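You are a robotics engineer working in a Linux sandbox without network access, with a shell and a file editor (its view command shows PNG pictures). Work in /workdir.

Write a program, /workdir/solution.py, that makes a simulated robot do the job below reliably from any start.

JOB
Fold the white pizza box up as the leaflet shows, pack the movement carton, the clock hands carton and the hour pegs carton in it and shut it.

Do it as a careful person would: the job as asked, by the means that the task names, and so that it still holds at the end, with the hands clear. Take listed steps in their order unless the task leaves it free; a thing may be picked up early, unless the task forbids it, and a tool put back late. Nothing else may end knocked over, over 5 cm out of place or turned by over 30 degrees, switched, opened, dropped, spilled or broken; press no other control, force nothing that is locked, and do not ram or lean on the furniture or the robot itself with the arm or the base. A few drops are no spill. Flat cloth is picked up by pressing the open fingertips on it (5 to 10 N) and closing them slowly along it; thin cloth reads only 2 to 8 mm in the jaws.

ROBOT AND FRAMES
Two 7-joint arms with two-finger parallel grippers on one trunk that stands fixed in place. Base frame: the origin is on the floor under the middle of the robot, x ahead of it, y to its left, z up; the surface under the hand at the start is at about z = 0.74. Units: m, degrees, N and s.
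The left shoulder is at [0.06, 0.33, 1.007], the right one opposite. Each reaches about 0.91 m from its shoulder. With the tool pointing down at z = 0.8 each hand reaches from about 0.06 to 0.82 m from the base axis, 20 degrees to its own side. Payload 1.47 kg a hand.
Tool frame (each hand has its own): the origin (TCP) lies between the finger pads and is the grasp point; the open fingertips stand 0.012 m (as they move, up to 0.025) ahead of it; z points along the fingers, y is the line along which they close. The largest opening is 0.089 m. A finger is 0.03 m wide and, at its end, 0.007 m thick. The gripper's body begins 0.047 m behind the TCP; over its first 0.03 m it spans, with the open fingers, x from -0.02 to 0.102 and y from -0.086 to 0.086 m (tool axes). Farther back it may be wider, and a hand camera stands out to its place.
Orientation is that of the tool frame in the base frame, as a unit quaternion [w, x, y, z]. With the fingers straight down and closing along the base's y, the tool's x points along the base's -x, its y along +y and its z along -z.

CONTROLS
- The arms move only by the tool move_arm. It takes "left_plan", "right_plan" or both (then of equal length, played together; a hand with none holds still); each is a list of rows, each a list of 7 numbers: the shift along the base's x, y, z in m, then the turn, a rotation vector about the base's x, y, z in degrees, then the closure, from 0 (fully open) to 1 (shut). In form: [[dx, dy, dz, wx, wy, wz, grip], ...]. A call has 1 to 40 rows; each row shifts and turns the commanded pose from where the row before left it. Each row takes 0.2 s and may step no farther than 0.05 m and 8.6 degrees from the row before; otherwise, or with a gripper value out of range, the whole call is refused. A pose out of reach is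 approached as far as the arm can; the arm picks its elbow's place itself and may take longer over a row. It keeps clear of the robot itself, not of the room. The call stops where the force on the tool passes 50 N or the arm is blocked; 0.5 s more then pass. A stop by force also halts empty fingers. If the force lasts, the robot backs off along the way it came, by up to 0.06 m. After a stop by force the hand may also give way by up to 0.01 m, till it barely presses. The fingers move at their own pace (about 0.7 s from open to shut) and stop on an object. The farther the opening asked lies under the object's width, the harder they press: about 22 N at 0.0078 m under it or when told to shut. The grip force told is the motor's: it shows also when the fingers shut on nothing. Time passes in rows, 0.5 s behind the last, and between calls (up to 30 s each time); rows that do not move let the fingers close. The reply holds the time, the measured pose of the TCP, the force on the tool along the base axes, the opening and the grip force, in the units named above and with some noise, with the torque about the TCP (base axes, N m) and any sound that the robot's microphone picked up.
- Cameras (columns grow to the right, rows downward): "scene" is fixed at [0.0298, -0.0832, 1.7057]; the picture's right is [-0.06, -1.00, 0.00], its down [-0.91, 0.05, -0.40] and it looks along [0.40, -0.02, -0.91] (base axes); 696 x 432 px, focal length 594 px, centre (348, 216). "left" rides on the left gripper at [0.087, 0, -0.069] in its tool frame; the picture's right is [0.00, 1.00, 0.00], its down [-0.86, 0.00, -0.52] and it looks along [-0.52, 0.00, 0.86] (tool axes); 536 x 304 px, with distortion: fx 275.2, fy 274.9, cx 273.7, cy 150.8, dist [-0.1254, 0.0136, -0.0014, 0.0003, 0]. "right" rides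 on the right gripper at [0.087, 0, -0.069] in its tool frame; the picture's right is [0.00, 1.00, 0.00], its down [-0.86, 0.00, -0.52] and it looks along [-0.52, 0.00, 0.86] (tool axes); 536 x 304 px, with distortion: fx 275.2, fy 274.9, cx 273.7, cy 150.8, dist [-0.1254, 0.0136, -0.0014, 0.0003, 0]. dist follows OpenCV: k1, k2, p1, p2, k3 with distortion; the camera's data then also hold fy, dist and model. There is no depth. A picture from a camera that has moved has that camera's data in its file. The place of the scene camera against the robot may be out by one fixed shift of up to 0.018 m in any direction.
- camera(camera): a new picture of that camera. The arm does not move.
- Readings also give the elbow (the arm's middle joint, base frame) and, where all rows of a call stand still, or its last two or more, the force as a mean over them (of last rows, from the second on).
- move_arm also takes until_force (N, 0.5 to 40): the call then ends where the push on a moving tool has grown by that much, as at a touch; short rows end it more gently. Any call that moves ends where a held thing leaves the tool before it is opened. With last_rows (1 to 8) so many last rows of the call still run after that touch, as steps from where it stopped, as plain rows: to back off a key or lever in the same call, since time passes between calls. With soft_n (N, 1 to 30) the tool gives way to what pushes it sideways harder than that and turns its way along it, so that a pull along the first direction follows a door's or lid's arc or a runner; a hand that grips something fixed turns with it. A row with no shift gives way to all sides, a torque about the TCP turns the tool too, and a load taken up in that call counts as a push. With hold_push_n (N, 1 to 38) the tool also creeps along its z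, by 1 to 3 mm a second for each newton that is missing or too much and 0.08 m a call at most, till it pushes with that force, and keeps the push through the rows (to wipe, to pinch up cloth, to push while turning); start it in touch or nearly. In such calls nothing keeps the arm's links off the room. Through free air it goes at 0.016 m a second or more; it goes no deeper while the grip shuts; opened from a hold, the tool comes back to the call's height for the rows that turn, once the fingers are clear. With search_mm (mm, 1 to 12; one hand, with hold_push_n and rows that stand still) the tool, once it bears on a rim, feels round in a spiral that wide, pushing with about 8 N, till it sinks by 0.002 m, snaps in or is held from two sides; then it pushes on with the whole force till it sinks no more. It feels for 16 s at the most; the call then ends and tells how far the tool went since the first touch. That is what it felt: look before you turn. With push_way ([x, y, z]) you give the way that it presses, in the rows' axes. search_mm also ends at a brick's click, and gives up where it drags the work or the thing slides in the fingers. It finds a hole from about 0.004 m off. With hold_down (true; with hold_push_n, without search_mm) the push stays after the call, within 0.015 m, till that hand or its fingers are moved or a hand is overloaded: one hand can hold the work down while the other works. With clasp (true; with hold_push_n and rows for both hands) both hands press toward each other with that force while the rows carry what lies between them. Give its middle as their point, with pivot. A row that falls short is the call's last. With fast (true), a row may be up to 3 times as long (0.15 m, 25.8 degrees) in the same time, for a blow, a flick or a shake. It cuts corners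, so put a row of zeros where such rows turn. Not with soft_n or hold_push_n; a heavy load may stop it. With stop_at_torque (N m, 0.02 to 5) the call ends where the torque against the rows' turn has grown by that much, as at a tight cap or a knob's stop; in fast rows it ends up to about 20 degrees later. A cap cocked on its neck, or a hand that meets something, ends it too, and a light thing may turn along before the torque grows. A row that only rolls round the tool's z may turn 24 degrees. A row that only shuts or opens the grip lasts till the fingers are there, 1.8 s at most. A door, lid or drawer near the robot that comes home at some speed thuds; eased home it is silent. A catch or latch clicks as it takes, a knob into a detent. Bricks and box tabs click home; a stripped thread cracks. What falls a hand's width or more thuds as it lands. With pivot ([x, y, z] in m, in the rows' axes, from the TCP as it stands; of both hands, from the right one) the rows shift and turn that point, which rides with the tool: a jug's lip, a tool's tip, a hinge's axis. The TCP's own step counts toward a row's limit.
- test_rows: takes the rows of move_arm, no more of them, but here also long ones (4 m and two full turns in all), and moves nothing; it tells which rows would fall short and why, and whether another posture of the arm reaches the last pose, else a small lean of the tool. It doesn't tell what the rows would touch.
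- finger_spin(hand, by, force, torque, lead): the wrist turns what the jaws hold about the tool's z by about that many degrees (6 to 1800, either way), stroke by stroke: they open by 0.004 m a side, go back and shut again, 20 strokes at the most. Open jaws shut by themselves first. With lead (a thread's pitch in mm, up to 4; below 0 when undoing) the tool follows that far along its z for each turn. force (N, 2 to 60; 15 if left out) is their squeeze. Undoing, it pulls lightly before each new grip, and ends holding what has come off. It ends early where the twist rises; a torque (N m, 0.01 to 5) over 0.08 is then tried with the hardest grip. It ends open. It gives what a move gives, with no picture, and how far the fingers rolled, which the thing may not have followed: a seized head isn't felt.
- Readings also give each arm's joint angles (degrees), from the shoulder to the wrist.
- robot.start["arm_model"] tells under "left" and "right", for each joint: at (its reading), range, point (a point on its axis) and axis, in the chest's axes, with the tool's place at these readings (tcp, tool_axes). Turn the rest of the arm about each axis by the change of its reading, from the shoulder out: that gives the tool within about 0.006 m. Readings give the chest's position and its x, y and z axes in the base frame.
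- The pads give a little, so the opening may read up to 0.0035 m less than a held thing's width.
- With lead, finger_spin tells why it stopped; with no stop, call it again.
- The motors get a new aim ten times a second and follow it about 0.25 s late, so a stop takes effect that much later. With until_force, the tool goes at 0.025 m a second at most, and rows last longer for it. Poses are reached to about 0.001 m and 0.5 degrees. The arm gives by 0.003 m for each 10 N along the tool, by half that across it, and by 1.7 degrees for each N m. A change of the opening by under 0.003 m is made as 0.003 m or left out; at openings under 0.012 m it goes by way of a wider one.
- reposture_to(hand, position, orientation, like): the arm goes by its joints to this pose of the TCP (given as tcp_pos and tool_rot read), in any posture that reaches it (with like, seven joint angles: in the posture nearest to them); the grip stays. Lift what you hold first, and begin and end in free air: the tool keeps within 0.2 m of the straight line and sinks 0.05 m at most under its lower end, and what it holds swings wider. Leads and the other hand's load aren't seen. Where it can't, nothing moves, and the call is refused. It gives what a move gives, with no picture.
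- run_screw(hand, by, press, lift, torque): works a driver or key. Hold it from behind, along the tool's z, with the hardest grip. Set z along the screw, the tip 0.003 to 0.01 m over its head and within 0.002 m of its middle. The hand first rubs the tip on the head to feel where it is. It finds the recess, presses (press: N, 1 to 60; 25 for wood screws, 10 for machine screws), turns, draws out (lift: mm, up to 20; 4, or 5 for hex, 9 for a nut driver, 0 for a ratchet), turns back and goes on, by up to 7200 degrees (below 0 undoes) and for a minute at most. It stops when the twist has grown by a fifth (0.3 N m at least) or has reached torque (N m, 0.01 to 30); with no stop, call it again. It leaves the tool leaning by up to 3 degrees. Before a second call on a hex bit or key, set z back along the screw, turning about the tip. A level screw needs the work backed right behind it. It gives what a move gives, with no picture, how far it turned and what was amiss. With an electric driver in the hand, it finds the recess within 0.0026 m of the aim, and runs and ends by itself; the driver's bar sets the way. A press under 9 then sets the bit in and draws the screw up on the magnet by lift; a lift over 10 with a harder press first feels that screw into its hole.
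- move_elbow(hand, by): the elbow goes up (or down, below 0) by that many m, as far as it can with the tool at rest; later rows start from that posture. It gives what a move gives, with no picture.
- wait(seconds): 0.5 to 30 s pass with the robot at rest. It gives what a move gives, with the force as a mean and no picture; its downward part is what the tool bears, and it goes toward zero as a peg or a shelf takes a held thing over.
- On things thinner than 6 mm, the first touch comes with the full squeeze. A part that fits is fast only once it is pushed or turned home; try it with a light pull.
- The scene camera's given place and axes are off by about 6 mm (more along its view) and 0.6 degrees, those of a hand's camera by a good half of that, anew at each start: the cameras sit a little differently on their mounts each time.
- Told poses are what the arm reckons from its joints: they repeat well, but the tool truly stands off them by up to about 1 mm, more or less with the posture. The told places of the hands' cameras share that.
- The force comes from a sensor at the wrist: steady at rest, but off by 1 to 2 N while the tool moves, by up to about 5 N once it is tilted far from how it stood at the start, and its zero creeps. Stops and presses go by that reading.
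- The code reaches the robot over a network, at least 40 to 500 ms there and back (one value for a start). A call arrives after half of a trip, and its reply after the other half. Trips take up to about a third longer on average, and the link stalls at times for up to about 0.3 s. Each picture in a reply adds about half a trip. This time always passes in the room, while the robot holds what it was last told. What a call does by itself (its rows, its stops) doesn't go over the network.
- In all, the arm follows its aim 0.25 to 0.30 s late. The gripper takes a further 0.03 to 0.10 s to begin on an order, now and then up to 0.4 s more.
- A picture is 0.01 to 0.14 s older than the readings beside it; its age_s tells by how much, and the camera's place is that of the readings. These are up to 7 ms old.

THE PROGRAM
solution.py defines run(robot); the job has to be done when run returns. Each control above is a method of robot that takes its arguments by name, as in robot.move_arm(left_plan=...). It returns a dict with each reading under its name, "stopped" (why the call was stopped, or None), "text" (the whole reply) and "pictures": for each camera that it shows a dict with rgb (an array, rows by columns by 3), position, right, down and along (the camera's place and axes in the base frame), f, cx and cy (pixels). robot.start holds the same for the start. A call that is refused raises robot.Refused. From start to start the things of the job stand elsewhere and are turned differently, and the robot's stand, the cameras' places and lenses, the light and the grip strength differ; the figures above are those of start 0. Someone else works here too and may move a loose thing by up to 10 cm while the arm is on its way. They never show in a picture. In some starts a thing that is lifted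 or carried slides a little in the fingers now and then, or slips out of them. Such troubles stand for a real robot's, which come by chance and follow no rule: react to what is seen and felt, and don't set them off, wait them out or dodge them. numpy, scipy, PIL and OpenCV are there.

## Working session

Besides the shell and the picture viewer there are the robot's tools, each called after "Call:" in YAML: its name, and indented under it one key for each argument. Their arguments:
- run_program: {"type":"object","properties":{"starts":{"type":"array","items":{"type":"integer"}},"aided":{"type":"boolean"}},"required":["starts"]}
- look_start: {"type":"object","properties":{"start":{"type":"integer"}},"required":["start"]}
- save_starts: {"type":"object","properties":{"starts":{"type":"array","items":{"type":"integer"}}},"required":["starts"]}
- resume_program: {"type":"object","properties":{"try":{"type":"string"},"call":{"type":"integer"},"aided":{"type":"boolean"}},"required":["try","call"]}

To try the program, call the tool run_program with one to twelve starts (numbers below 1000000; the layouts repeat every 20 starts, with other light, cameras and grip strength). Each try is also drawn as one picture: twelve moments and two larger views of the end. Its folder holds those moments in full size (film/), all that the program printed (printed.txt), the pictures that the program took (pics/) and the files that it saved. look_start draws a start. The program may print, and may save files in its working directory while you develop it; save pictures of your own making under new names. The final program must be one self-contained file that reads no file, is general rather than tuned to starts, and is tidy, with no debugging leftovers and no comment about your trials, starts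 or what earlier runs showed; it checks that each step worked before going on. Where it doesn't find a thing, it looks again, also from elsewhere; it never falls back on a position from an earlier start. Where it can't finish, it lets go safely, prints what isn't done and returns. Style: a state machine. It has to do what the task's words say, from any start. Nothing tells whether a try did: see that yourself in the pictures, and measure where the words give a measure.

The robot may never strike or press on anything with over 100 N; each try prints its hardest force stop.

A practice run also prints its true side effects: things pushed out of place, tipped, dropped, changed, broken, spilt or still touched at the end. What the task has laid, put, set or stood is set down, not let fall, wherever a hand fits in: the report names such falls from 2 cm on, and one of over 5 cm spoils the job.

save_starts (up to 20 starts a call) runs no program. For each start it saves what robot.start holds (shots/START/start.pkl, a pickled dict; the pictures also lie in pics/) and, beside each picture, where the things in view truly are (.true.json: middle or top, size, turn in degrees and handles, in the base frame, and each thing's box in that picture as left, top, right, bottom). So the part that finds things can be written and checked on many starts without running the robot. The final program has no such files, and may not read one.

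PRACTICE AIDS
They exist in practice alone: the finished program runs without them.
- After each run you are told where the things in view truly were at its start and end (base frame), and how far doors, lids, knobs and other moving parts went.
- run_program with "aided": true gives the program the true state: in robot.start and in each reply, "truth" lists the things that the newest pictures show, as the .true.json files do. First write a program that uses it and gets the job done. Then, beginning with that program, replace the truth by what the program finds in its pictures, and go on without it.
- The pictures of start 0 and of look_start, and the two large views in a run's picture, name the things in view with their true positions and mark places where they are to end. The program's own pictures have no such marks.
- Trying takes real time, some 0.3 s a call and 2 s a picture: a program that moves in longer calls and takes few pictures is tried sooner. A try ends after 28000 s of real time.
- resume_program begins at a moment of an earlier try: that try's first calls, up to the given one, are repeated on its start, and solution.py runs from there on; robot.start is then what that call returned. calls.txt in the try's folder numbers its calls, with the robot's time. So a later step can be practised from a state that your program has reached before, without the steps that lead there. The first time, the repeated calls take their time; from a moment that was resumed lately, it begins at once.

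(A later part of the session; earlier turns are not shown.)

```bash
cd /workdir; cat src/a_geometry.py src/b_box.py src/c_arm.py
```

```text
"""Fold the pizza box as its leaflet shows, pack the three cartons in it and shut it.

Lengths are in mm, angles in degrees, forces in N. World axes are the robot's base axes with
z = 0 on the table. Box axes start under the middle of the box's base: x points to the far
side, y to the front wall. A place is (x, y, yaw) on the table.
"""
import itertools
import math
import re
from collections import namedtuple

import cv2
import numpy as np
from scipy.optimize import least_squares
from scipy.spatial.transform import Rotation

X, Y, Z = np.eye(3)
TABLE = np.array([0.0, 0.0, 740.0])
FULL_OPENING = 88.8


class Trouble(Exception):
    """A step did not go as meant; the hands back off and look again."""


# ---------------------------------------------------------------- geometry

def vec(*values):
    return np.array(values, float)


def unit(a):
    return a / (np.linalg.norm(a, axis=-1, keepdims=True) + 1e-12)


def dot(a, b):
    return np.sum(a * b, axis=-1)


def cos(angle):
    return math.cos(math.radians(angle))


def sin(angle):
    return math.sin(math.radians(angle))


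def wrap(angle, period=360):
    return (angle + period / 2) % period - period / 2


def heading(angle):
    return vec(cos(angle), sin(angle), 0)


def ramp(x, xs, ys):
    return float(np.interp(x, xs, ys))


def turn(axis, angle):
    """Rotation matrix about a unit axis."""
    k = np.array([[0, -axis[2], axis[1]], [axis[2], 0, -axis[0]], [-axis[1], axis[0], 0]])
    return np.eye(3) + sin(angle) * k + (1 - cos(angle)) * k @ k


def turn_by(rotation_vector):
    return turn(unit(rotation_vector), np.linalg.norm(rotation_vector))


def turn_of(matrix):
    return Rotation.from_matrix(matrix).as_rotvec(degrees=True)


def to_world(place, points):
    return points @ turn(Z, place[2]).T + vec(place[0], place[1], 0)


def to_local(place, points):
    return (points - vec(place[0], place[1], 0)) @ turn(Z, place[2])


def finger_reach(opening):
    """How far the fingertips stand ahead of the TCP: the fingers swing on 55 mm links."""
    return np.sqrt(55 ** 2 - (opening / 2 - 9) ** 2) - 29.9


def tool_axes(camera, toward=X, lean=0):
    """Fingers down with the camera on the given side, then the wrist leant toward a side."""
    upright = np.column_stack([camera, np.cross(-Z, camera), -Z])
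    return turn(np.cross(Z, toward), lean) @ upright


class Pose(namedtuple("Pose", "tcp axes opening")):
    """Where a hand is aimed, and how wide its fingers are asked to be."""

    @classmethod
    def of_tip(cls, at, axes, opening, point=(0, 0, 0)):
        """The pose that puts a point of the fingertips' plane (tool axes) at a spot."""
        return cls(vec(*at) - axes @ (vec(*point) + Z * finger_reach(opening)), axes, opening)

    def tip(self, point=(0, 0, 0)):
        return self.tcp + self.axes @ (vec(*point) + Z * finger_reach(self.opening))

    def shifted(self, by):
        return self._replace(tcp=self.tcp + by)

    def opened(self, opening):
        return self._replace(opening=opening)

    def turned(self, rotation, point):
        return Pose.of_tip(self.tip(point), rotation @ self.axes, self.opening, point)

    def in_world(self, place):
        return Pose(to_world(place, self.tcp), turn(Z, place[2]) @ self.axes, self.opening)

    def in_local(self, place):
        return Pose(to_local(place, self.tcp), turn(Z, -place[2]) @ self.axes, self.opening)


# ---------------------------------------------------------------- the box's shape

HALF_CARD = 1.5
Panel = namedtuple("Panel", "parent hinge out outline cuts")


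def make_panels():
    """Panels of the flat blank, parents first. An outline is convex; its first edge is the
    hinge, and cuts lists the edges that are cut rather than creased."""
    panels = {}

    def add(name, parent, out, outline, cuts):
        points = np.array([(x, y, HALF_CARD) for x, y in outline])
        panels[name] = Panel(parent, (points[0] + points[1]) / 2, out, points, cuts)

    def strip(y0, half0, y1, half1):
        return [(-half0, y0), (half0, y0), (half1, y1), (-half1, y1)]

    add("base", None, Y, strip(-91.6, 96.5, 91.5, 96.5), ())
    add("front wall", "base", Y, strip(91.5, 96.5, 140.5, 96.5), (1, 3))
    add("wall top", "front wall", Y, strip(140.5, 94.3, 147.6, 94.3), ())
    add("inner wall", "wall top", Y, strip(147.6, 93.8, 192.8, 91), (1, 2, 3))
    add("back wall", "base", -Y, strip(-91.6, 96.5, -140.7, 96.5), (1, 3))
    add("lid", "back wall", -Y, strip(-140.7, 92, -314, 92), ())
    add("flap", "lid", -Y, strip(-314, 86, -354, 75), (1, 2, 3))
    for side, s in (("far", 1), ("near", -1)):
        def mirrored(*outline):
            return [(s * x, y) for x, y in outline]
        add(f"{side} side", "base", s * X,
            mirrored((96.5, -88), (96.5, 88), (145.5, 88), (145.5, -88)), (2,))
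        add(f"{side} front ear", f"{side} side", Y,
            mirrored((99, 88), (143.4, 88), (143.4, 129), (134, 146.7), (99, 146.7)), (1, 2, 3, 4))
        add(f"{side} back ear", f"{side} side", -Y,
            mirrored((99, -88), (143.4, -88), (143.4, -129), (134, -146.7), (99, -146.7)),
            (1, 2, 3, 4))
        add(f"{side} wing", "lid", s * X,
            mirrored((92, -148), (92, -307), (131.4, -292), (131.4, -191), (120, -170), (107, -155)),
            (1, 2, 3, 4, 5))
    return panels


PANELS = make_panels()
NAMES = list(PANELS)
EARS = {f"{side} side": (f"{side} front ear", f"{side} back ear") for side in ("near", "far")}


def outline_tables():
    """Each panel's edges as half planes, and evenly spread sample points along them."""
    most = max(len(panel.outline) for panel in PANELS.values())
    normals, limits = np.zeros((len(NAMES), most, 3)), np.full((len(NAMES), most), 1e6)
    samples = []
    for i, panel in enumerate(PANELS.values()):
        for k, (a, b) in enumerate(zip(panel.outline, np.roll(panel.outline, -1, 0))):
            out = unit(np.cross(b - a, Z))
            out *= np.sign(out @ (a - panel.outline.mean(0)))
            normals[i, k], limits[i, k] = out, out @ a
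            count = int(np.linalg.norm(b - a) / 6)
            samples += [(i, a + (b - a) * j / count, out, k in panel.cuts) for j in range(1, count)]
    panels, points, outs, cuts = map(np.array, zip(*samples))
    tabs = (points[:, 1] > 192) & (abs(abs(points[:, 0]) - 53) < 17)
    return normals, limits, panels, points + np.outer(tabs, 3.2 * Y), outs, cuts


EDGE_NORMALS, EDGE_LIMITS, SAMPLE_PANEL, SAMPLE_POINT, SAMPLE_OUT, SAMPLE_CUT = outline_tables()


class Box:
    """The box as it is believed to be: its place and the angle of each crease."""

    def __init__(self, place, angles=None):
        self.place = vec(*place)
        self.angles = dict.fromkeys(NAMES[1:], 0.0) | (angles or {})

    def but(self, angles=(), place=None):
        return Box(self.place if place is None else place, self.angles | dict(angles))

    def frames(self):
        """Per panel, the turn and shift that take flat blank coordinates to the world."""
        frames = {"base": (turn(Z, self.place[2]), vec(*self.place[:2], 0))}
        for name, angle in self.angles.items():
            panel = PANELS[name]
            axes, origin = frames[panel.parent]
            fold = turn(np.cross(panel.out, Z), angle)
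            frames[name] = (axes @ fold, origin + axes @ (panel.hinge - fold @ panel.hinge))
        return tuple(map(np.array, zip(*frames.values())))

    def points(self, panels=SAMPLE_PANEL, flat=SAMPLE_POINT):
        axes, origins = self.frames()
        return np.einsum("nij,nj->ni", axes[panels], flat) + origins[panels]

    def shifts(self, other):
        """How far each sample point lies from the same one of another box."""
        return np.linalg.norm(self.points() - other.points(), axis=1)

    def outlines(self):
        return [panel.outline @ axes.T + origin
                for panel, axes, origin in zip(PANELS.values(), *self.frames())]

    def hits(self, eye, targets, grow=0.0):
        """For each ray and panel, how far beyond its target the ray meets the panel (or inf)."""
        axes, origins = self.frames()
        start = np.einsum("pji,pj->pi", axes, eye - origins)[:, None]
        ways = unit(targets - eye) @ axes
        far = (HALF_CARD - start[..., 2]) / (ways[..., 2] + 1e-9)
        spots = start + far[..., None] * ways
        inside = (spots @ EDGE_NORMALS.transpose(0, 2, 1) < EDGE_LIMITS[:, None] + grow).all(-1)
        return np.where(inside & (far > 0), far - np.linalg.norm(targets - eye, axis=1), np.inf).T

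    def in_shade(self, eye, targets):
        """Whether rays end on a part of the box that is steep or has another part over it."""
        hits = self.hits(eye, targets)
        far, met = hits.min(1), np.isfinite(hits.min(1))
        spots = targets + unit(targets - eye) * np.where(met, far - 10, 0)[:, None]
        steep = abs(self.frames()[0][hits.argmin(1), 2, 2]) < 0.3
        return met & (steep | (self.hits(vec(*self.place[:2], 1e5), spots).min(1) < 0))

    def distance(self, points):
        """Roughly how far each point is from the nearest panel that stands up."""
        axes, origins = self.frames()
        standing = [outline[:, 2].max() > 12 for outline in self.outlines()]
        flat = (points.reshape(1, -1, 3) - origins[:, None]) @ axes
        beside = (flat @ EDGE_NORMALS.transpose(0, 2, 1) - EDGE_LIMITS[:, None]).max(-1).clip(0)
        gaps = np.hypot(beside, flat[..., 2] - HALF_CARD)[standing]
        return gaps.min(0, initial=1e3).reshape(points.shape[:-1])


# ---------------------------------------------------------------- the arms' shape and reach

UPPER_ARM, FOREARM, FOREARM_BEND = 297.7, 351.1, 12.75
WRIST_BACK, WRIST_ASIDE = 247, 76
HAND_BALLS = np.array([(0, 28, -92, 38), (0, -28, -92, 38), (0, 0, -135, 44), (0, 0, -185, 44),
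                       (0, 0, -235, 48), (90, 0, -80, 30), (55, 0, -120, 24)], float)
FINGER_BALLS = np.array([(4, -8, 17), (6, -30, 18), (10, -52, 18), (28, -74, 20)], float)
RADII = np.concatenate([FINGER_BALLS[:, 2], FINGER_BALLS[:, 2], HAND_BALLS[:, 3],
                        [45, 54, 46, 46, 48, 52, 56, 62]])
FINGERS, CAMERA_BALL, HAND = 8, 13, 15


def arm_posture(shoulder, tcp, axes, most_roll=145):
    """Wrist and elbow of an arm with its elbow up, the roll of its last joint, and the mm by
    which the arm is from being stretched, folded up or bent too far at the wrist."""
    along = axes[..., 2]
    back = tcp - WRIST_BACK * along
    across = unit(np.cross(Z, back - shoulder))
    aside = unit(np.cross(across, along))
    wrist = back + WRIST_ASIDE * aside
    span = np.linalg.norm(wrist - shoulder, axis=-1)
    way = unit(wrist - shoulder)
    ahead = np.clip((span ** 2 + UPPER_ARM ** 2 - FOREARM ** 2) / (2 * span), -UPPER_ARM, UPPER_ARM)
    up = unit(Z - way * way[..., 2:])
    elbow = shoulder + way * ahead[..., None] + up * np.sqrt(UPPER_ARM ** 2 - ahead ** 2)[..., None]
    forearm = unit(wrist - elbow)
    bend = np.degrees(np.arctan2(-dot(forearm, aside), dot(forearm, along))) + FOREARM_BEND
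    roll = np.degrees(np.arctan2(-dot(aside, axes[..., 1]), -dot(aside, axes[..., 0])))
    slack = np.minimum.reduce([UPPER_ARM + FOREARM - 8 - span, span - 160, 2 * (most_roll - abs(roll)),
                               2 * (bend + 25), np.linalg.norm((wrist - shoulder)[..., :2], axis=-1) - 140])
    return wrist, elbow, roll, slack


def arm_balls(tcp, axes, opening, wrist, elbow):
    """Centres of the balls (see RADII) that stand for fingers, hand, camera, wrist and forearm."""
    opening = np.asarray(opening, float)[..., None]
    aside, ahead = opening / 2 + FINGER_BALLS[:, 0], finger_reach(opening) + FINGER_BALLS[:, 1]
    fingers = [np.stack([0 * aside, s * aside, ahead], -1) for s in (1, -1)]
    hand = np.broadcast_to(HAND_BALLS[:, :3], opening.shape[:-1] + (len(HAND_BALLS), 3))
    local = np.concatenate([*fingers, hand], -2)
    motor = wrist + 50 * unit(np.cross(axes[..., 2], wrist - tcp))
    shares = np.linspace(0, 1, len(RADII) - HAND - 1)[:, None]
    forearm = wrist[..., None, :] * (1 - shares) + elbow[..., None, :] * shares
    return np.concatenate([tcp[..., None, :] + local @ np.swapaxes(axes, -1, -2), motor[..., None, :], forearm], -2)


def arm_gap(balls, others):
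    """Least gap between two arms, for every pairing of their postures."""
    a, b = balls.reshape(-1, 3), others.reshape(-1, 3)
    squares = dot(a, a)[:, None] + dot(b, b) - 2 * a @ b.T
    gaps = np.sqrt(squares.clip(0)).reshape(-1, len(RADII), len(b) // len(RADII), len(RADII))
    return (gaps - RADII[:, None, None] - RADII).min((1, 3))
```

```bash
cd /workdir; cat src/d_vision.py src/e_scene.py
```

```text
# ---------------------------------------------------------------- pictures

WOOD = vec(1, 0.81, 0.62)


class View:
    """One picture of a hand camera. All pictures of that camera share its mount: its error
    against the hand (a shift and a turn in camera axes), then the arm's error in x and y."""

    def __init__(self, picture, mount, balls, around=None):
        self.rgb = picture["rgb"].astype(np.float32)
        self.mount = mount
        self.position = vec(*picture["position"]) * 1000 - TABLE
        self.axes = np.array([picture[key] for key in ("right", "down", "along")])
        self.focal = vec(picture["f"], picture.get("fy", picture["f"]))
        self.centre = vec(picture["cx"], picture["cy"])
        self.dist = vec(*picture.get("dist", [0] * 5))
        self.clear = self.clear_of(balls, around)
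        self.table_edge = around.edge if around else 0
        self.red = self.rgb[..., 0].copy()
        self.wood = self.wood_colour()
        self.rgb *= np.float32(WOOD * self.wood[0] / self.wood)
        self.pale = self.rgb[..., 2] - np.float32(WOOD[2]) * self.red

    def wood_colour(self):
        """The colour of the wood, which is the brownest part of the picture; it tells the cast."""
        lit = self.rgb[(self.red > 40) & (self.red < 250) & (self.clear > 0)][::7]
        green, blue = lit[:, 1:].T / lit[:, 0]
        warm = (green > 0.62) & (green < 1) & (blue < green - 0.1)
        if warm.sum() < 400:
            return 120 * WOOD
        brown = warm & (blue < 1.4 * np.sort(blue[warm])[200])
        return np.median(lit[brown, 0]) * vec(1, np.median(green[brown]), np.median(blue[brown]))

    def clear_of(self, balls, around):
        """1 where neither the robot nor the leaflet stands in the picture."""
        height, width = self.rgb.shape[:2]
        pixels = np.mgrid[1.5:width:4, 1.5:height:4].T
        rays = unit(self.rays(pixels.reshape(-1, 2)))
        offsets, radii = balls[:, :3] - self.position, balls[:, 3]
        ahead = rays @ offsets.T
        outside = np.linalg.norm(offsets, axis=1) > radii + 5
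        hidden = ((dot(offsets, offsets) - ahead ** 2 < radii ** 2) & (ahead > 0) & outside).any(1)
        if around:
            hidden |= around.leaflet_hit(self.position, rays)
        small = cv2.erode((~hidden).reshape(pixels.shape[:2]).astype(np.float32), np.ones((3, 3)))
        clear = cv2.resize(small, (width, height), interpolation=cv2.INTER_NEAREST)
        clear[:4] = clear[-4:] = clear[:, :4] = clear[:, -4:] = 0
        return clear

    @property
    def eye(self):
        return self.position + self.mount[:3] @ self.axes + vec(*self.mount[6:], 0)

    def has_table_behind(self, points):
        sight = points - self.eye
        x, y, _ = (self.eye + sight * self.eye[2] / np.maximum(-sight[:, 2:], 1e-3)).T
        return (x > self.table_edge) & (x < 1000) & (abs(y) < 700)

    def rays(self, pixels):
        flat = cv2.undistortPoints(((pixels - self.centre) / self.focal)[:, None], np.eye(3), self.dist)
        return np.column_stack([flat[:, 0], np.ones(len(pixels))]) @ turn_by(self.mount[3:6]) @ self.axes

    def project(self, points):
        """Pixels of world points; those far outside the view come out far outside the picture."""
        seen = (points - self.eye) @ (turn_by(self.mount[3:6]) @ self.axes).T
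        depth = np.maximum(seen[..., 2], 1e-3)
        x, y = np.clip(seen[..., 0] / depth, -1.8, 1.8), np.clip(seen[..., 1] / depth, -1.8, 1.8)
        k1, k2, p1, p2, k3 = self.dist
        r2 = x * x + y * y
        gain = np.where(r2 < 3, 1 + k1 * r2 + k2 * r2 ** 2 + k3 * r2 ** 3, 2)
        return self.centre + self.focal * np.stack(
            [x * gain + 2 * p1 * x * y + p2 * (r2 + 2 * x * x),
             y * gain + p1 * (r2 + 2 * y * y) + 2 * p2 * x * y], -1)


def sample(image, pixels):
    """Values of an image at a table of pixels; 0 outside."""
    if not pixels.size:
        return np.zeros(pixels.shape[:-1] + image.shape[2:])
    return cv2.remap(image, pixels.astype(np.float32), None, cv2.INTER_LINEAR)


# ---------------------------------------------------------------- fitting the box to pictures

Edges = namedtuple("Edges", "panels flat pixels normals")


def expected_edges(view, box):
    """Points of the box's outline where this view should show white card next to something
    duller: a cut edge, the table, or a part in shade. Normals point from white to dull."""
    axes = box.frames()[0][SAMPLE_PANEL]
    face, out = axes[:, :, 2], np.einsum("nij,nj->ni", axes, SAMPLE_OUT)
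    sight = box.points() - view.eye
    pixel = np.linalg.norm(sight, axis=1) / view.focal[0]
    sight = unit(sight)
    across = unit(np.cross(sight, np.cross(face, out)))
    cut_shows = SAMPLE_CUT & (dot(out, sight) < 0) & (abs(dot(face, across)) * 2 * HALF_CARD > 1.5 * pixel)
    toward_eye = -np.sign(dot(face, sight))
    rows = np.concatenate([np.arange(len(face)), np.flatnonzero(cut_shows)])
    sides = np.concatenate([toward_eye, -toward_eye[cut_shows]])
    flat = SAMPLE_POINT[rows] + Z * HALF_CARD * sides[:, None]
    points = box.points(SAMPLE_PANEL[rows], flat)
    pixels = view.project(points)
    keep = sample(view.clear, pixels[None])[0] > 0.99
    rows, sides, flat, points, pixels = (a[keep] for a in (rows, sides, flat, points, pixels))
    panels, cut_shows, across, face, out = (a[rows] for a in (SAMPLE_PANEL, cut_shows, across, face, out))
    dull = across * np.sign(np.where(cut_shows, -sides * dot(face, across), dot(out, across)))[:, None]
    inner, outer = (points + way * dull * pixel[rows, None] for way in (-4, 4))
    upward = sides * face[:, 2]
    on_table = view.has_table_behind(points) & np.isinf(box.hits(view.eye, outer).min(1)) & (upward > -0.2)
    on_shade = box.in_shade(view.eye, outer) & (upward > 0.75) & (points[:, 2] > 10)
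    blocked = box.hits(view.eye, points, grow=2)
    blocked[np.arange(len(panels)), panels] = np.inf
    keep = (blocked.min(1) > -1) & np.isfinite(box.hits(view.eye, inner).min(1)) & (cut_shows | on_table | on_shade)
    tangents = view.project(points + np.cross(dull, unit(points - view.eye))) - pixels
    normals = unit(tangents[:, ::-1] * (1, -1))
    normals *= np.sign(dot(normals, view.project(points + dull) - pixels))[:, None]
    return Edges(panels[keep], flat[keep], pixels[keep], normals[keep])


def edge_profiles(view, edges, reach):
    """Steps (pixels) along the normals, the drop from white to dull at each, and where that is an edge."""
    steps = np.arange(-reach - 3, reach + 3.25, 0.5)
    lines = edges.pixels[:, None] + steps[:, None] * edges.normals[:, None]
    aside = (edges.normals[:, ::-1] * (1.5, -1.5))[:, None]
    pale = sum(sample(view.pale, lines + k * aside) for k in (-1, 0, 1)) / 3
    white = sum(pale[:, k:len(steps) - 10 + k] for k in range(4)) / 4
    dull = sum(pale[:, 10 - k:len(steps) - k] for k in range(4)) / 4
    drop = (white - dull) * (sample(view.clear, lines[:, 5:-5]) > 0.99)
    return steps[5:-5], drop, (drop > 3 + 0.08 * sample(view.red, lines[:, :-10])) & (drop > 0.35 * white)


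def match_edges(view, edges, reach):
    """How many pixels along its normal each expected edge is seen, and whether it is seen."""
    steps, drop, strong = edge_profiles(view, edges, reach)
    rows, best = np.arange(len(drop)), (drop * np.exp(-0.5 * (steps / (reach + 1)) ** 2))[:, 1:-1].argmax(1) + 1
    before, peak, after = (drop[rows, best + k] for k in (-1, 0, 1))
    finer = np.clip((after - before) / np.maximum(2 * (2 * peak - before - after), 1e-3), -1, 1)
    return steps[best] + 0.5 * finer, strong[rows, best] & (peak >= 0.97 * np.maximum(before, after))


def edge_tally(views, box, reach=1.5):
    """Per panel, how many edge points the views should show and how many they do."""
    expected, found = np.zeros((2, len(NAMES)))
    for view in views:
        edges = expected_edges(view, box)
        np.add.at(expected, edges.panels, 1)
        np.add.at(found, edges.panels, match_edges(view, edges, reach)[1])
    return expected, found


def fit_box(views, box, doubts, reaches, drift=30, mounts=(), loose=()):
    """The box that fits the views best. doubts says by how many degrees creases may differ from
    the belief, drift by how many mm the place may. Given mounts are fitted too; loose panels are
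    left out."""
    names = list(doubts)
    known = 3 + len(names)
    prior = np.concatenate([box.place, [box.angles[name] for name in names], np.zeros(8 * len(mounts))])
    sigma = np.concatenate([[drift, drift, drift / 3], list(doubts.values()), [4, 4, 6, 0.4, 0.4, 0.4, 2, 2] * len(mounts)])
    values = np.concatenate([prior[:known], *mounts])

    def guess(values):
        for mount, part in zip(mounts, values[known:].reshape(-1, 8)):
            mount[:] = part
        return box.but(zip(names, values[3:known]), values[:3])

    def misses(values):
        trial = guess(values)
        return np.concatenate([dot(view.project(trial.points(edges.panels, edges.flat)) - edges.pixels,
                                   edges.normals) - offsets for view, edges, offsets in matches])

    for reach in reaches:
        matches = []
        for view in views:
            edges = expected_edges(view, guess(values))
            offsets, seen = match_edges(view, edges, reach)
            seen &= ~np.isin(edges.panels, loose)
            matches.append((view, Edges(*(a[seen] for a in edges)), offsets[seen]))
        miss = misses(values)
        slopes = np.column_stack([(misses(values + 0.01 * e) - miss) / 0.01 for e in np.eye(len(values))])
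        step = np.zeros(len(values))
        for scale in (reach, reach / 2, reach / 4, reach / 4):
            weights = 0.2 / (1 + ((miss + slopes @ step) / max(scale, 0.7)) ** 2) ** 2
            stiffness = (slopes.T * weights) @ slopes + np.diag(sigma ** -2.0)
            step = np.linalg.solve(stiffness, (prior - values) / sigma ** 2 - (slopes.T * weights) @ miss)
        values = values + step
    return guess(values)


def agreement(views, box):
    """Grows with every expected edge that the views show and falls with every one they lack."""
    expected, found = edge_tally(views, box, 2.5)
    return found.sum() - 0.4 * expected.sum()


def share_seen(views, box, reach=2.5, loose=()):
    """The share of the expected edges that is seen, with or without those of the loose panels."""
    expected, found = tally = np.array(edge_tally(views, box, reach))
    firm_expected, firm_found = np.delete(tally, list(loose), 1)
    return max(found.sum() / max(expected.sum(), 30), firm_found.sum() / max(firm_expected.sum(), 70))


def other_places(views, box, loose):
    """The two best places nearby for the box, by a vote of all edges but those of the loose panels."""
    shifts = np.mgrid[-48:49:2, -48:49:2, -8:9].reshape(3, -1).T
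    votes = -np.linalg.norm(shifts * (1, 1, 3), axis=1) / 5
    for view in views:
        edges = expected_edges(view, box)
        edges = Edges(*(a[~np.isin(edges.panels, loose)] for a in edges))
        slopes = [dot(view.project(box.but(place=box.place + way).points(edges.panels, edges.flat)) - edges.pixels,
                      edges.normals) for way in (X, Y, Z)]
        steps, _, strong = edge_profiles(view, edges, 80)
        for slope, there in zip(np.transpose(slopes), strong):
            votes += np.interp(shifts @ slope, steps, there, 0, 0)
    for _ in range(2):
        shift = shifts[votes.argmax()]
        votes[np.linalg.norm(shifts - shift, axis=1) < 8] = -np.inf
        yield box.place + shift


def drifts(box):
    """How raised sides and their open ears may stand otherwise than believed, till the front wall holds them."""
    sides = [side for side in EARS if box.angles[side]]
    return ([{side: box.angles[side] + by} for side in sides for by in (-10, -5, 5, 10)]
            + [{ear: bend for ear in EARS[side] if box.angles[ear] < 10} for side in sides for bend in (-12, -22, -32)])


def read_box(views, box, guesses):
    """The box as the views show it, near where it was and with its creases as they were or as
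    in one of the guesses, and its lead over the guesses that differ much from it. None if the
    views do not show it there."""
    if not guesses and box.angles["front wall"] < 75:
        guesses = drifts(box)
    doubts = ({name: 3 for name, angle in box.angles.items() if angle}
              | {name: 8 for guess in guesses for name in guess})
    loose = np.unique(SAMPLE_PANEL[np.any([box.shifts(box.but(guess)) > 12 for guess in [{}, *guesses]], 0)])
    best, score = None, -np.inf
    for rank, place in enumerate(itertools.chain([box.place], other_places(views, box, loose))):
        start, handicap = box.but(place=place), min(rank, 1) * (5 + np.linalg.norm((place - box.place) * (1, 1, 3)) / 4)
        placed = fit_box(views, start, {}, (5, 3), 1.6, loose=loose)
        likely = sorted(guesses, key=lambda guess: -agreement(views, placed.but(guess)))
        for guess in [{}, *likely[:3]]:
            fit = fit_box(views, start.but(guess), doubts, (7, 4, 3, 2.5), 3 if rank else 1.6)
            if agreement(views, fit) - handicap > score:
                best, score = fit, agreement(views, fit) - handicap
        if share_seen(views, best) > 0.8:
            break
    if share_seen(views, best, 4, loose) < ramp(np.linalg.norm((best.place - box.place)[:2]), (5, 10), (0.55, 0.7)):
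        return box if edge_tally(views, box)[0].sum() < 60 else None, 0
    rivals = [agreement(views, rival) for rival in map(best.but, guesses) if np.sum(rival.shifts(best) > 12) > 5]
    return best, agreement(views, best) - max(rivals, default=-np.inf)
# ---------------------------------------------------------------- the table and what is on it

CELL = 4.0
MAP_CORNER = vec(60, -900)
MAP_POINTS = np.dstack([*np.mgrid[60:1000:CELL, -900:700:CELL], np.zeros((235, 400))])
LEAFLET_HALF, LEAFLET_HEIGHT, LEAFLET_DEPTH, LEAFLET_LEAN = 210, 265, 195, 27
CLUTTER_HEIGHT = 36


def cells(points):
    """Map pixels (column, row) of world points."""
    return ((points[..., :2] - MAP_CORNER) / CELL)[..., ::-1]


def table_map(views):
    """Seen from above: 1 where something lies, -1 where any view shows bare wood, else 0."""
    wood, seen = np.zeros((2, *MAP_POINTS.shape[:2]), bool)
    for view in views:
        pixels = view.project(MAP_POINTS)
        clear, rgb = sample(view.clear, pixels) > 0.99, sample(view.rgb, pixels)
        red, green = rgb[..., 0], rgb[..., 1]
        brown = sample(view.pale, pixels) < np.minimum(0.15 * view.wood[0], 0.16 * red)
        wood |= clear & brown & (green > 0.7 * red) & (red > 25)
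        seen |= clear
    return np.where(wood, -1, seen).astype(np.float32)


def near_edge(covered):
    """The x at which the wood begins."""
    wood = (covered[:, abs(MAP_POINTS[0, :, 1]) < 500] < 0).mean(1)
    begins = np.convolve(wood, np.repeat([1, -1], 8), "valid")[:90].argmax() + 7.5
    return MAP_CORNER[0] + CELL * begins


def stencil(outlines, shape, shift=0):
    mask = np.zeros(shape, np.uint8)
    for outline in outlines:
        corners = np.round((cells(outline) + shift) * 16).astype(np.int32)
        cv2.fillConvexPoly(mask, cv2.convexHull(corners), 1, shift=4)
    return mask


def best_place(covered, outlines, yaws, unknown=(), within=None):
    """Score (up to 2) and place at which outlines fit the map best: covered inside, bare
    around. Nothing counts inside the unknown outlines; within masks the places to try."""
    half = int(max(np.linalg.norm(outline[:, :2], axis=1).max() for outline in outlines) / CELL) + 6
    padded, shape = np.pad(covered, half), (2 * half + 1,) * 2
    shift = half - cells(np.zeros(3))
    best = (-np.inf, None)
    for yaw in yaws:
        inside, left_out = (stencil([to_world((0, 0, yaw), outline) for outline in group], shape, shift)
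                            for group in (outlines, unknown))
        around = cv2.dilate(inside, np.ones((9, 9))) & ~inside & ~left_out
        pattern = (inside / inside.sum() - around / around.sum()).astype(np.float32)
        _, score, _, (column, row) = cv2.minMaxLoc(cv2.matchTemplate(padded, pattern, cv2.TM_CCORR), within)
        if score > best[0]:
            best = (score, vec(*MAP_POINTS[row, column, :2], wrap(yaw)))
    return best


def rectangle(x0, x1, half):
    return np.array([(x0, -half, 0), (x1, -half, 0), (x1, half, 0), (x0, half, 0)], float)


def find_box(views, last=None):
    """The flat blank anywhere, or the box as it was last seen within 150 mm of that place; None
    if it is not in the views. A raised lid hides some of the table behind the box."""
    covered, box = table_map(views), last or Box((0, 0, 0))
    covered[MAP_POINTS[..., 0] < near_edge(covered)] = 0
    within = np.uint8(np.linalg.norm(MAP_POINTS[..., :2] - box.place[:2], axis=-1) < 150) if last else None
    outlines = box.but(place=(0, 0, 0)).outlines()
    low = [outline for outline in outlines if outline[:, 2].max() < 60]
    behind = [rectangle(-160, 160, 140) - 230 * Y] * (len(low) < len(outlines))
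    score, place = best_place(covered, low, box.place[2] + (np.arange(-45, 46, 3) if last else np.arange(0, 360, 3)), behind, within)
    return box.but(place=place) if score > 1.1 else None


class Surroundings:
    """What hands and box have to keep clear of: table edge, leaflet and low things."""

    def __init__(self, views, box):
        covered = table_map(views)
        self.edge = near_edge(covered)
        own = cv2.dilate(stencil(box.outlines(), covered.shape), np.ones((5, 5))) > 0
        covered[own | (MAP_POINTS[..., 0] < self.edge + 8)] = -1
        score, self.leaflet = best_place(covered, [rectangle(0, 40, LEAFLET_HALF)], np.arange(-30, 31, 1.5),
                                         unknown=[rectangle(20, 80, LEAFLET_HALF + 40)])
        if score < 1.3:
            raise Trouble("the leaflet is not in view")
        clutter = cv2.morphologyEx((covered > 0).astype(np.uint8), cv2.MORPH_OPEN, np.ones((3, 3)))
        clutter = cv2.morphologyEx(clutter, cv2.MORPH_CLOSE, np.ones((13, 13)))
        self.free = CELL * (cv2.distanceTransform(1 - clutter, cv2.DIST_L2, 5) - 0.5)

    def leaflet_hit(self, eye, rays):
        start, ways = to_local(self.leaflet, eye), rays @ turn(Z, self.leaflet[2])
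        face = vec(-cos(LEAFLET_LEAN), 0, sin(LEAFLET_LEAN))
        far = -(start @ face) / (ways @ face - 1e-9)
        _, aside, height = (start + far[:, None] * ways).T
        return (far > 0) & (abs(aside) < LEAFLET_HALF) & (height > 0) & (height < LEAFLET_HEIGHT)

    def room(self, points):
        """How far points are from the leaflet and from the low things."""
        depth, aside, height = np.moveaxis(to_local(self.leaflet, points), -1, 0)
        face = height * sin(LEAFLET_LEAN) - depth * cos(LEAFLET_LEAN)
        beyond = np.stack([face, abs(aside) - LEAFLET_HALF, height - LEAFLET_HEIGHT, depth - LEAFLET_DEPTH])
        leaflet = np.linalg.norm(beyond.clip(0), axis=0) + np.minimum(beyond.max(0), 0)
        column, row = np.moveaxis(np.round(cells(points)).astype(int), -1, 0)
        free = self.free[row.clip(0, self.free.shape[0] - 1), column.clip(0, self.free.shape[1] - 1)]
        return leaflet, np.hypot(free.clip(0), (height - CLUTTER_HEIGHT).clip(0))


# ---------------------------------------------------------------- the cartons

Carton = namedtuple("Carton", "name size channel spot")
CARTONS = [Carton("movement carton", vec(58, 58, 22), 2, vec(30, 33, 90)),
           Carton("clock hands carton", vec(105, 32, 16), 0, vec(-57, -4, 90)),
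           Carton("hour pegs carton", vec(75, 42, 18), 1, vec(30, -40, 0))]
Sighting = namedtuple("Sighting", "place floor size misfit")
WAYS_ROUND = np.array([heading(angle)[:2] for angle in range(0, 360, 10)])


def carton_corners(size, place, floor):
    return to_world(place, np.array(list(itertools.product((-0.5, 0.5), (-0.5, 0.5), (0, 1)))) * size) + floor * Z


def carton_outlines(view, carton):
    """Outlines (pixels) of the patches of the carton's colour, and whether they carry a pale label."""
    rgb = cv2.GaussianBlur(view.rgb, (0, 0), 0.7) + 3
    red, green, blue = np.moveaxis(rgb, -1, 0)
    mask = [(red > 1.5 * green) & (red > 1.5 * blue),
            (green > 1.18 * red) & (green > 1.11 * blue),
            (blue > 1.3 * red) & (blue > 1.13 * green)][carton.channel] & (rgb.max(-1) > 22)
    mask = cv2.morphologyEx(mask.astype(np.uint8), cv2.MORPH_CLOSE, np.ones((3, 3)))
    for contour in cv2.findContours(mask, cv2.RETR_EXTERNAL, cv2.CHAIN_APPROX_SIMPLE)[0]:
        hull = cv2.convexHull(contour)
        if cv2.contourArea(hull) > 300:
            inside = cv2.fillConvexPoly(np.zeros_like(mask), hull, 1) > 0
            label = inside & (mask == 0) & (rgb.min(-1) > 0.6 * rgb.max(-1))
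            yield hull[:, 0].astype(float), label.sum() > 0.12 * inside.sum()


def fit_carton(view, box, outline, size, floor, doubt):
    """Where a block of that size lies if the outline is its own; doubt is how unsure the height
    of its floor is. Where the outline may be cut short, the block may be larger."""
    spans, rays = outline @ WAYS_ROUND.T, view.rays(outline)
    seen = view.eye + rays * ((floor + 0.6 * size[2] - view.eye[2]) / np.minimum(rays[:, 2:], -0.1))
    whole = (sample(view.clear, outline[None])[0] > 0.99) & (box.hits(view.eye, seen, grow=4).min(1) > 0)
    reaches, whole = spans.max(0) + 0.5, (whole & np.roll(whole, 1) & np.roll(whole, -1))[spans.argmax(0)]
    (x, y), (length, width), yaw = cv2.minAreaRect(seen[:, :2].astype(np.float32))
    if whole.sum() < 8 or not 0.6 < max(length, width) / size[0] < 1.7:
        return Sighting(None, floor, size, np.inf)

    def misses(values):
        corners, blur = view.project(carton_corners(size, values[:3], values[3])), values[4]
        miss = (corners @ WAYS_ROUND.T).max(0) - reaches - blur
        return np.append(np.where(whole | (miss < 0), miss, 0.1 * miss), [(values[3] - floor) / doubt, 5 * (blur - 0.7)])

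    fit = least_squares(misses, [x, y, yaw + 90 * (width > length), floor, 0.7], loss="soft_l1", max_nfev=30)
    misfit = np.sqrt(np.mean(fit.fun ** 2)) / max(np.ptp(spans, axis=0).mean() / 90, 1)
    return Sighting(fit.x[:3], fit.x[3], size, misfit + 1 - whole.mean() + abs(fit.x[3] - floor) / 40)


def find_carton(views, box, carton, floor=8, doubt=5):
    """The best sighting of a carton that lies flat or on its side, or None."""
    sightings = []
    for view in views:
        for outline, labelled in carton_outlines(view, carton):
            for size in [carton.size] + [carton.size[[0, 2, 1]]] * (not labelled):
                sighting = fit_carton(view, box, outline, size, floor, doubt)
                sightings.append(sighting._replace(misfit=sighting.misfit + 1.2 * (not labelled)))
    return min((s for s in sightings if s.misfit < 3 and s.floor > -10), key=lambda s: s.misfit, default=None)
```

```bash
cd /workdir; cat src/f_hand.py src/g_plan.py
```

```text
# ---------------------------------------------------------------- moving a hand

JOINT_STIFFNESS = vec(1500, 1500, 1000, 1000, 1000, 800, 800)
TOOL_GIVE = vec(0.15, 0.15, 0.3)


class Hand:
    """One arm. play() takes poses in world axes; everything else is in the box's axes."""

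    def __init__(self, job, name):
        self.job, self.name = job, name
        self.model = job.robot.start["arm_model"][name]
        self.chest = vec(*job.robot.start["chest position"]) * 1000 - TABLE
        self.shoulder = self.chest + vec(*self.model["point"][1]) * 1000
        self.side = np.sign(self.shoulder[1])
        self.mount = np.zeros(8)
        self.opening = min(self.told.opening, FULL_OPENING)
        self.holding = False

    def reading(self, key):
        return np.array(self.job.reply[f"{self.name}_{key}"], float)

    @property
    def told(self):
        axes = Rotation.from_quat(np.roll(self.reading("tool_rot"), -1)).as_matrix()
        return Pose(self.reading("tcp_pos") * 1000 - TABLE, axes, float(self.reading("width")) * 1000)

    @property
    def now(self):
        return self.told.shifted(vec(*self.mount[6:], 0))

    def is_near(self, pose):
        return (np.linalg.norm(pose.tcp - self.now.tcp) < 12 and pose.opening == self.opening
                and np.linalg.norm(turn_of(pose.axes @ self.now.axes.T)) < 4)

    def grips(self, width):
        return abs(self.told.opening - width) < 5 and self.reading("grasp_force") > 4

    def joints(self):
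        """A point on each joint's axis and that axis, as the arm stands."""
        axes, origin, points, ways = np.eye(3), self.chest, [], []
        for angle, at, point, axis in zip(self.reading("joint angles"), self.model["at"],
                                          np.array(self.model["point"]) * 1000, unit(np.array(self.model["axis"]))):
            points.append(axes @ point + origin)
            ways.append(axes @ axis)
            axes = axes @ turn(axis, angle - at)
            origin = points[-1] - axes @ point
        return np.array(points), np.array(ways)

    def balls(self):
        points = self.joints()[0]
        return arm_balls(*self.now, points[5], points[3])

    def roll(self):
        aside = (self.joints()[0][5] - self.now.tcp) @ self.now.axes
        return math.degrees(math.atan2(-aside[1], -aside[0]))

    def raise_elbow(self):
        """The elbow drifts aside as the arm moves; bring it back up, where plans take it to be."""
        if np.linalg.norm(arm_posture(self.shoulder, *self.now[:2])[1] - self.joints()[0][3]) > 50:
            self.job.call("move_elbow", hand=self.name, by=0.2)

    def bearing(self, point):
        return math.degrees(math.atan2(point[1] - self.shoulder[1], point[0] - self.shoulder[0]))

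    def compliance(self):
        """The mm that the tool gives for each N on it, in world axes."""
        points, ways = self.joints()
        levers, axes = np.cross(ways, self.now.tip() - points).T, self.now.axes
        return 1.05 * ((levers / JOINT_STIFFNESS) @ levers.T / 1000 + (axes * TOOL_GIVE) @ axes.T)

    def world_aim(self):
        """The commanded pose: where the tool would stand if nothing pushed it."""
        force = self.reading("force")
        bend = self.compliance() @ force if np.linalg.norm(force) > 1.6 else 0
        return self.now.shifted(-bend).opened(self.opening)

    def play(self, poses, step=40, swing=8, start=None, carrying=False, **options):
        """Move through poses in rows of at most step mm and swing degrees, as steps from start if
        that is given. True if the move ended at a touch that was asked for."""
        last, rows = start or self.world_aim(), []
        for pose in poses:
            shift, rotation = pose.tcp - last.tcp, turn_of(pose.axes @ last.axes.T)
            count = max(1, math.ceil(max(np.linalg.norm(shift) / step, np.linalg.norm(rotation) / swing) - 1e-6))
            grip = np.clip(1 - pose.opening / FULL_OPENING, 0, 1)
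            rows += [[*map(float, [*shift / count / 1000, *rotation / count, grip])]] * count
            last = pose
        self.opening, self.holding = last.opening, options.get("hold_down", False)
        while rows:
            reply = self.job.call("move_arm", **{f"{self.name}_plan": rows[:40]}, **options)
            stopped = reply["stopped"] or ""
            for key in reply:
                if "out of reach" in key:
                    self.job.planner.wariness += 25 * ("other arm" in reply[key])
                    raise Trouble(f"the {self.name} hand fell short in {reply[key]}")
            if "as was asked" in stopped:
                return True
            if stopped and (carrying or "left the tool" not in stopped):
                raise Trouble(stopped)
            rows = rows[int(re.search(r"row (\d+)", stopped).group(1)) if stopped else 40:]
        return False

    @property
    def place(self):
        return self.job.box.place

    @property
    def pose(self):
        return self.now.in_local(self.place)

    @property
    def aim(self):
        return self.world_aim().in_local(self.place)

    @property
    def force(self):
        return self.reading("force") @ turn(Z, self.place[2])

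    def give(self, force):
        axes = turn(Z, self.place[2])
        return axes.T @ self.compliance() @ axes @ force

    def move(self, poses, start=None, push=None, **options):
        """Move through poses; with push, the hand also creeps on till it pushes with that force."""
        if push is not None:
            options.update(hold_push_n=float(np.linalg.norm(push)),
                           push_way=[*map(float, turn(Z, self.place[2]) @ unit(push))])
        return self.play([pose.in_world(self.place) for pose in poses],
                         start=start and start.in_world(self.place), **options)

    def shift(self, by, **options):
        return self.move([self.aim.shifted(by)], **options)

    def lower_to(self, pose):
        """Come down to a pose that should be in free air, ready to stop on anything in the way."""
        for _ in range(2):
            if not self.move([pose], step=10, until_force=6):
                return
        raise Trouble(f"the {self.name} hand met something on its way down")

    def touch_down(self, pose, force=3, step=3):
        """Feel for the surface that the hand should meet at a pose. A moving arm may read a force
        in free air, so a touch well above the pose only counts if it comes again and again."""
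        for _ in range(4):
            if not self.move([pose.shifted(-9 * Z)], step=step, until_force=force):
                raise Trouble(f"the {self.name} hand felt nothing under it")
            if self.pose.tcp[2] < pose.tcp[2] + 2:
                return
        raise Trouble(f"the {self.name} hand met something on its way down")

    def come_down_on(self, pose):
        self.move([withdrawn(pose, 65)])
        self.lower_to(withdrawn(pose, 18))
        self.touch_down(pose, force=4, step=4)

    def press(self, force, rows, **options):
        """Press straight down from a touch. Creeping all the way up to a force overshoots, so most
        of it is built up by bending the arm."""
        way = -unit(self.give(Z))
        for share in (0.4, 0.9):
            self.shift(self.give(-Z * max(share * force - self.force[2], 0)), step=4)
        self.move([self.aim] * rows, push=-force * way[2] * way, **options)

    def hold(self, pose, force):
        """Press the box down with the fingertips and keep pressing."""
        self.come_down_on(pose)
        self.press(force, 3, hold_down=True)

    def lift_off(self):
        """Take the push off before drawing back, so that nothing is dragged along."""
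        pose = self.now.opened(self.opening)
        self.play([pose, pose, pose.shifted(8 * Z), withdrawn(pose.shifted(8 * Z))])

    def retreat(self):
        """Let go of whatever the hand was doing, and take it up out of the way."""
        if self.holding:
            self.lift_off()
        elif self.now.tip()[2] < HOVER - 10:
            pose = self.now.opened(self.opening)
            if self.opening < self.now.opening - 3:
                pose = pose.opened(min(self.now.opening + 12, FULL_OPENING))
                self.play([pose] * 3)
            self.play([raised(pose)], step=15)

    def view(self):
        picture = self.job.robot.camera(camera=self.name)["pictures"][self.name]
        balls = np.vstack([np.column_stack([hand.balls(), RADII]) for hand in self.job.hands])
        return View(picture, self.mount, balls, self.job.around)


# ---------------------------------------------------------------- choosing hands, places and routes

AMPLE = 24
HOVER = 125
Choice = namedtuple("Choice", "hand poses cost detail")
Plan = namedtuple("Plan", "score margin place work hold")


def raised(pose, height=HOVER):
    return pose.shifted(Z * max(0, height - pose.tip()[2]))


def withdrawn(pose, height=HOVER):
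    """A pose drawn back along the fingers till their tips are that high."""
    return pose.shifted(pose.axes[:, 2] / pose.axes[2, 2] * max(0, height - pose.tip()[2]))


def sweep(start, goal, twist):
    """Poses from start to goal that roll about the tool's axis by about that twist."""
    tilt = np.cross(start.axes[:, 2], goal.axes[:, 2])
    angle = math.degrees(math.atan2(np.linalg.norm(tilt), start.axes[:, 2] @ goal.axes[:, 2]))
    rest = (turn(unit(tilt), angle) @ start.axes).T @ goal.axes
    twist += wrap(math.degrees(math.atan2(rest[1, 0], rest[0, 0])) - twist)
    count = math.ceil(max(np.linalg.norm(goal.tcp - start.tcp) / 45, math.hypot(angle, twist) / 7.9, 1))
    return [Pose(start.tcp + (goal.tcp - start.tcp) * share,
                 turn(unit(tilt), angle * share) @ start.axes @ turn(Z, twist * share), goal.opening)
            for share in np.arange(1, count + 1) / count]


class Planner:
    """Judges poses by their margin: the mm by which they keep clear of limits and obstacles."""

    def __init__(self, job):
        self.job = job
        self.wariness = 0  # further mm that the arms keep between them

    def margins(self, hand, poses, places=np.zeros((1, 3)), passing=False):
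        """For poses in box axes, at each place of the box: margins, and the arm's balls."""
        turns = np.array([turn(Z, yaw) for yaw in places[:, 2]])
        tcps, axes, openings = map(np.array, zip(*poses))
        tcps = tcps @ turns.transpose(0, 2, 1) + (places * (1, 1, 0))[:, None]
        axes = turns[:, None] @ axes
        wrist, elbow, _, slack = arm_posture(hand.shoulder, tcps, axes, 180 if passing else 145)
        balls = arm_balls(tcps, axes, np.broadcast_to(openings, slack.shape), wrist, elbow)
        gaps = [np.linalg.norm((balls - other.shoulder)[..., :2], axis=-1) - 65 for other in self.job.hands]
        gaps = [np.where(np.arange(len(RADII)) < HAND, gap, 1e3) for gap in gaps]
        if self.job.around:
            leaflet, low = self.job.around.room(balls)
            on_table = np.where(balls[..., 2] < 15, balls[..., 0] - self.job.around.edge + 20, 1e3)
            gaps += [leaflet, low + 14, on_table]
        return np.minimum(slack + 20 * passing, (np.minimum.reduce(gaps) - RADII).min(-1)), balls

    def reach(self, hand, poses):
        """The margin of poses in world axes, whatever low things lie on the table."""
        tcps, axes, openings = map(np.array, zip(*poses))
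        wrist, elbow, _, slack = arm_posture(hand.shoulder, tcps, axes)
        return min(slack.min(), (self.job.around.room(arm_balls(tcps, axes, openings, wrist, elbow))[0] - RADII).min())

    def clearance(self, hand, pose):
        """The margin of a pose in world axes, with the other hand where it is."""
        margins, balls = self.margins(hand, [pose])
        return min(margins.min(), *(arm_gap(balls, other.balls()).min() for other in self.job.hands if other is not hand))

    def margins_of(self, choices, places):
        return np.column_stack([self.margins(c.hand, c.poses, places)[0].min(1) for c in choices])

    def best_at(self, place, works, holds):
        """The best way to work, and to hold with the other hand, with the box at this place."""
        best = Plan(-np.inf, -np.inf, place, None, None)
        for worker in self.job.hands:
            options = [hold for hold in holds if hold.hand is not worker]
            if options:
                poses = [pose for hold in options for pose in hold.poses]
                held, held_balls = self.margins(options[0].hand, poses, place[None])
                held, costs = held.reshape(len(options), -1).min(1), vec(*(hold.cost for hold in options))
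                held_balls = held_balls.reshape(len(options), -1, len(RADII), 3)
            for work in (work for work in works if work.hand is worker):
                margin, balls = self.margins(worker, work.poses, place[None])
                margin, hold, cost = min(margin.min(), AMPLE), None, work.cost
                if holds:
                    useful = np.flatnonzero(np.minimum(held, margin) - costs - cost > best.score) if options else []
                    if not len(useful):
                        continue
                    gaps = 0.7 * (arm_gap(held_balls[useful], balls).reshape(len(useful), -1).min(1) - self.wariness)
                    both = np.minimum(np.minimum(held[useful], gaps), margin)
                    k = (both - costs[useful]).argmax()
                    margin, hold, cost = both[k], options[useful[k]], cost + costs[useful[k]]
                if margin - cost > best.score:
                    best = Plan(margin - cost, margin, place, work, hold)
        return best

    def free_places(self):
        """Places to which the box can slide straight without meeting anything or tipping."""
        box, around = self.job.box, self.job.around
        outline = box.but(place=(0, 0, 0)).points()[::3]

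        def room(place):
            leaflet, low = around.room(to_world(place, outline))
            return min(leaflet.min(), low.min())

        least = min(room(box.place) - 1, 14)
        places = []
        for place in itertools.product(np.arange(110, 310, 15) + around.edge, range(-380, 60, 20), range(-24, 25, 8)):
            change = place - box.place
            change[2] = wrap(change[2])
            if (to_world(place, -140 * Y)[0] > around.edge + 90 and room(place) > 20
                    and all(room(box.place + share * change) > least for share in (0.1, 0.25, 0.5, 0.75))):
                places.append(place)
        return np.array(places).reshape(-1, 3)

    def best(self, works, holds):
        """The best plan, with the box where it lies if that is good enough."""
        here = self.job.box.place
        best = self.best_at(here, works, holds)
        places = self.free_places() if best.margin < 8 else []
        if len(places):
            trouble = 6 + np.linalg.norm((places - here) * (1, 1, 3), axis=1) / 40
            bounds = (self.margins_of(works, places).clip(max=AMPLE) - [w.cost for w in works]).max(1) - trouble
            for i in np.argsort(-bounds)[:250]:
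                if bounds[i] <= best.score or best.margin > 18:
                    break
                plan = self.best_at(places[i], works, holds)
                if plan.score - trouble[i] > best.score:
                    best = plan._replace(score=plan.score - trouble[i])
        return best

    def route(self, hand, start, roll, goal, other_balls, height=None):
        """Margin and poses of the best way from start to goal, by default high over the box."""
        tallest = max(outline[:, 2].max() for outline in self.job.box.outlines()) if self.job.box else 0
        height = height or max(HOVER - 15, tallest + 40)
        first, last = raised(start, height), raised(goal, height)
        twist = roll - arm_posture(hand.shoulder, *last[:2])[2]
        routes = [sweep(first, last, twist)]
        for via in (vec(400, last.tcp[1], height + 70), vec(420, hand.side * 300, height + 90)):
            there, turned = (Pose(via, turn(Z, hand.bearing(via) - hand.bearing(end.tcp)) @ end.axes, end.opening)
                             for end in (first, last))
            routes.append(sweep(first, there, 0) + sweep(there, turned, twist) + sweep(turned, last, 0))
        judged = []
        for cost, poses in enumerate(routes):
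            poses = [first, *poses, goal]
            margins, balls = self.margins(hand, poses, passing=True)
            margin = min(margins.min(), arm_gap(balls, other_balls).min(), AMPLE)
            judged.append((margin - 5 * cost, poses))
        return max(judged, key=lambda entry: entry[0])

    def routes(self, goals):
        """Moves, one hand at a time, that bring hands to their goals (world axes); a hand that is
        in the way goes aside first."""
        left, right = self.job.hands
        rests = {hand: self.job.rest_pose(hand) for hand in self.job.hands if not hand.holding}
        best = (-np.inf, [])
        for aside in ([], [left], [right], [left, right], [right, left]):
            if best[0] > 10 or any(hand not in rests for hand in aside):
                continue
            for order in itertools.permutations(goals):
                state = {hand: (hand.world_aim(), hand.roll(), hand.balls()) for hand in self.job.hands}
                score, moves = AMPLE, []
                for hand, goal in [(hand, rests[hand]) for hand in aside] + [(hand, goals[hand]) for hand in order]:
                    margin, poses = self.route(hand, *state[hand][:2], goal, state[right if hand is left else left][2])
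                    wrist, elbow, roll, _ = arm_posture(hand.shoulder, *goal[:2])
                    state[hand] = (goal, roll, arm_balls(*goal, wrist, elbow))
                    score = min(score, margin)
                    moves.append((hand, poses))
                if score - 2 * len(aside) > best[0]:
                    best = (score - 2 * len(aside), moves)
        if best[0] < -30:
            raise Trouble("there is no clear way for the hands")
        return best[1]
```

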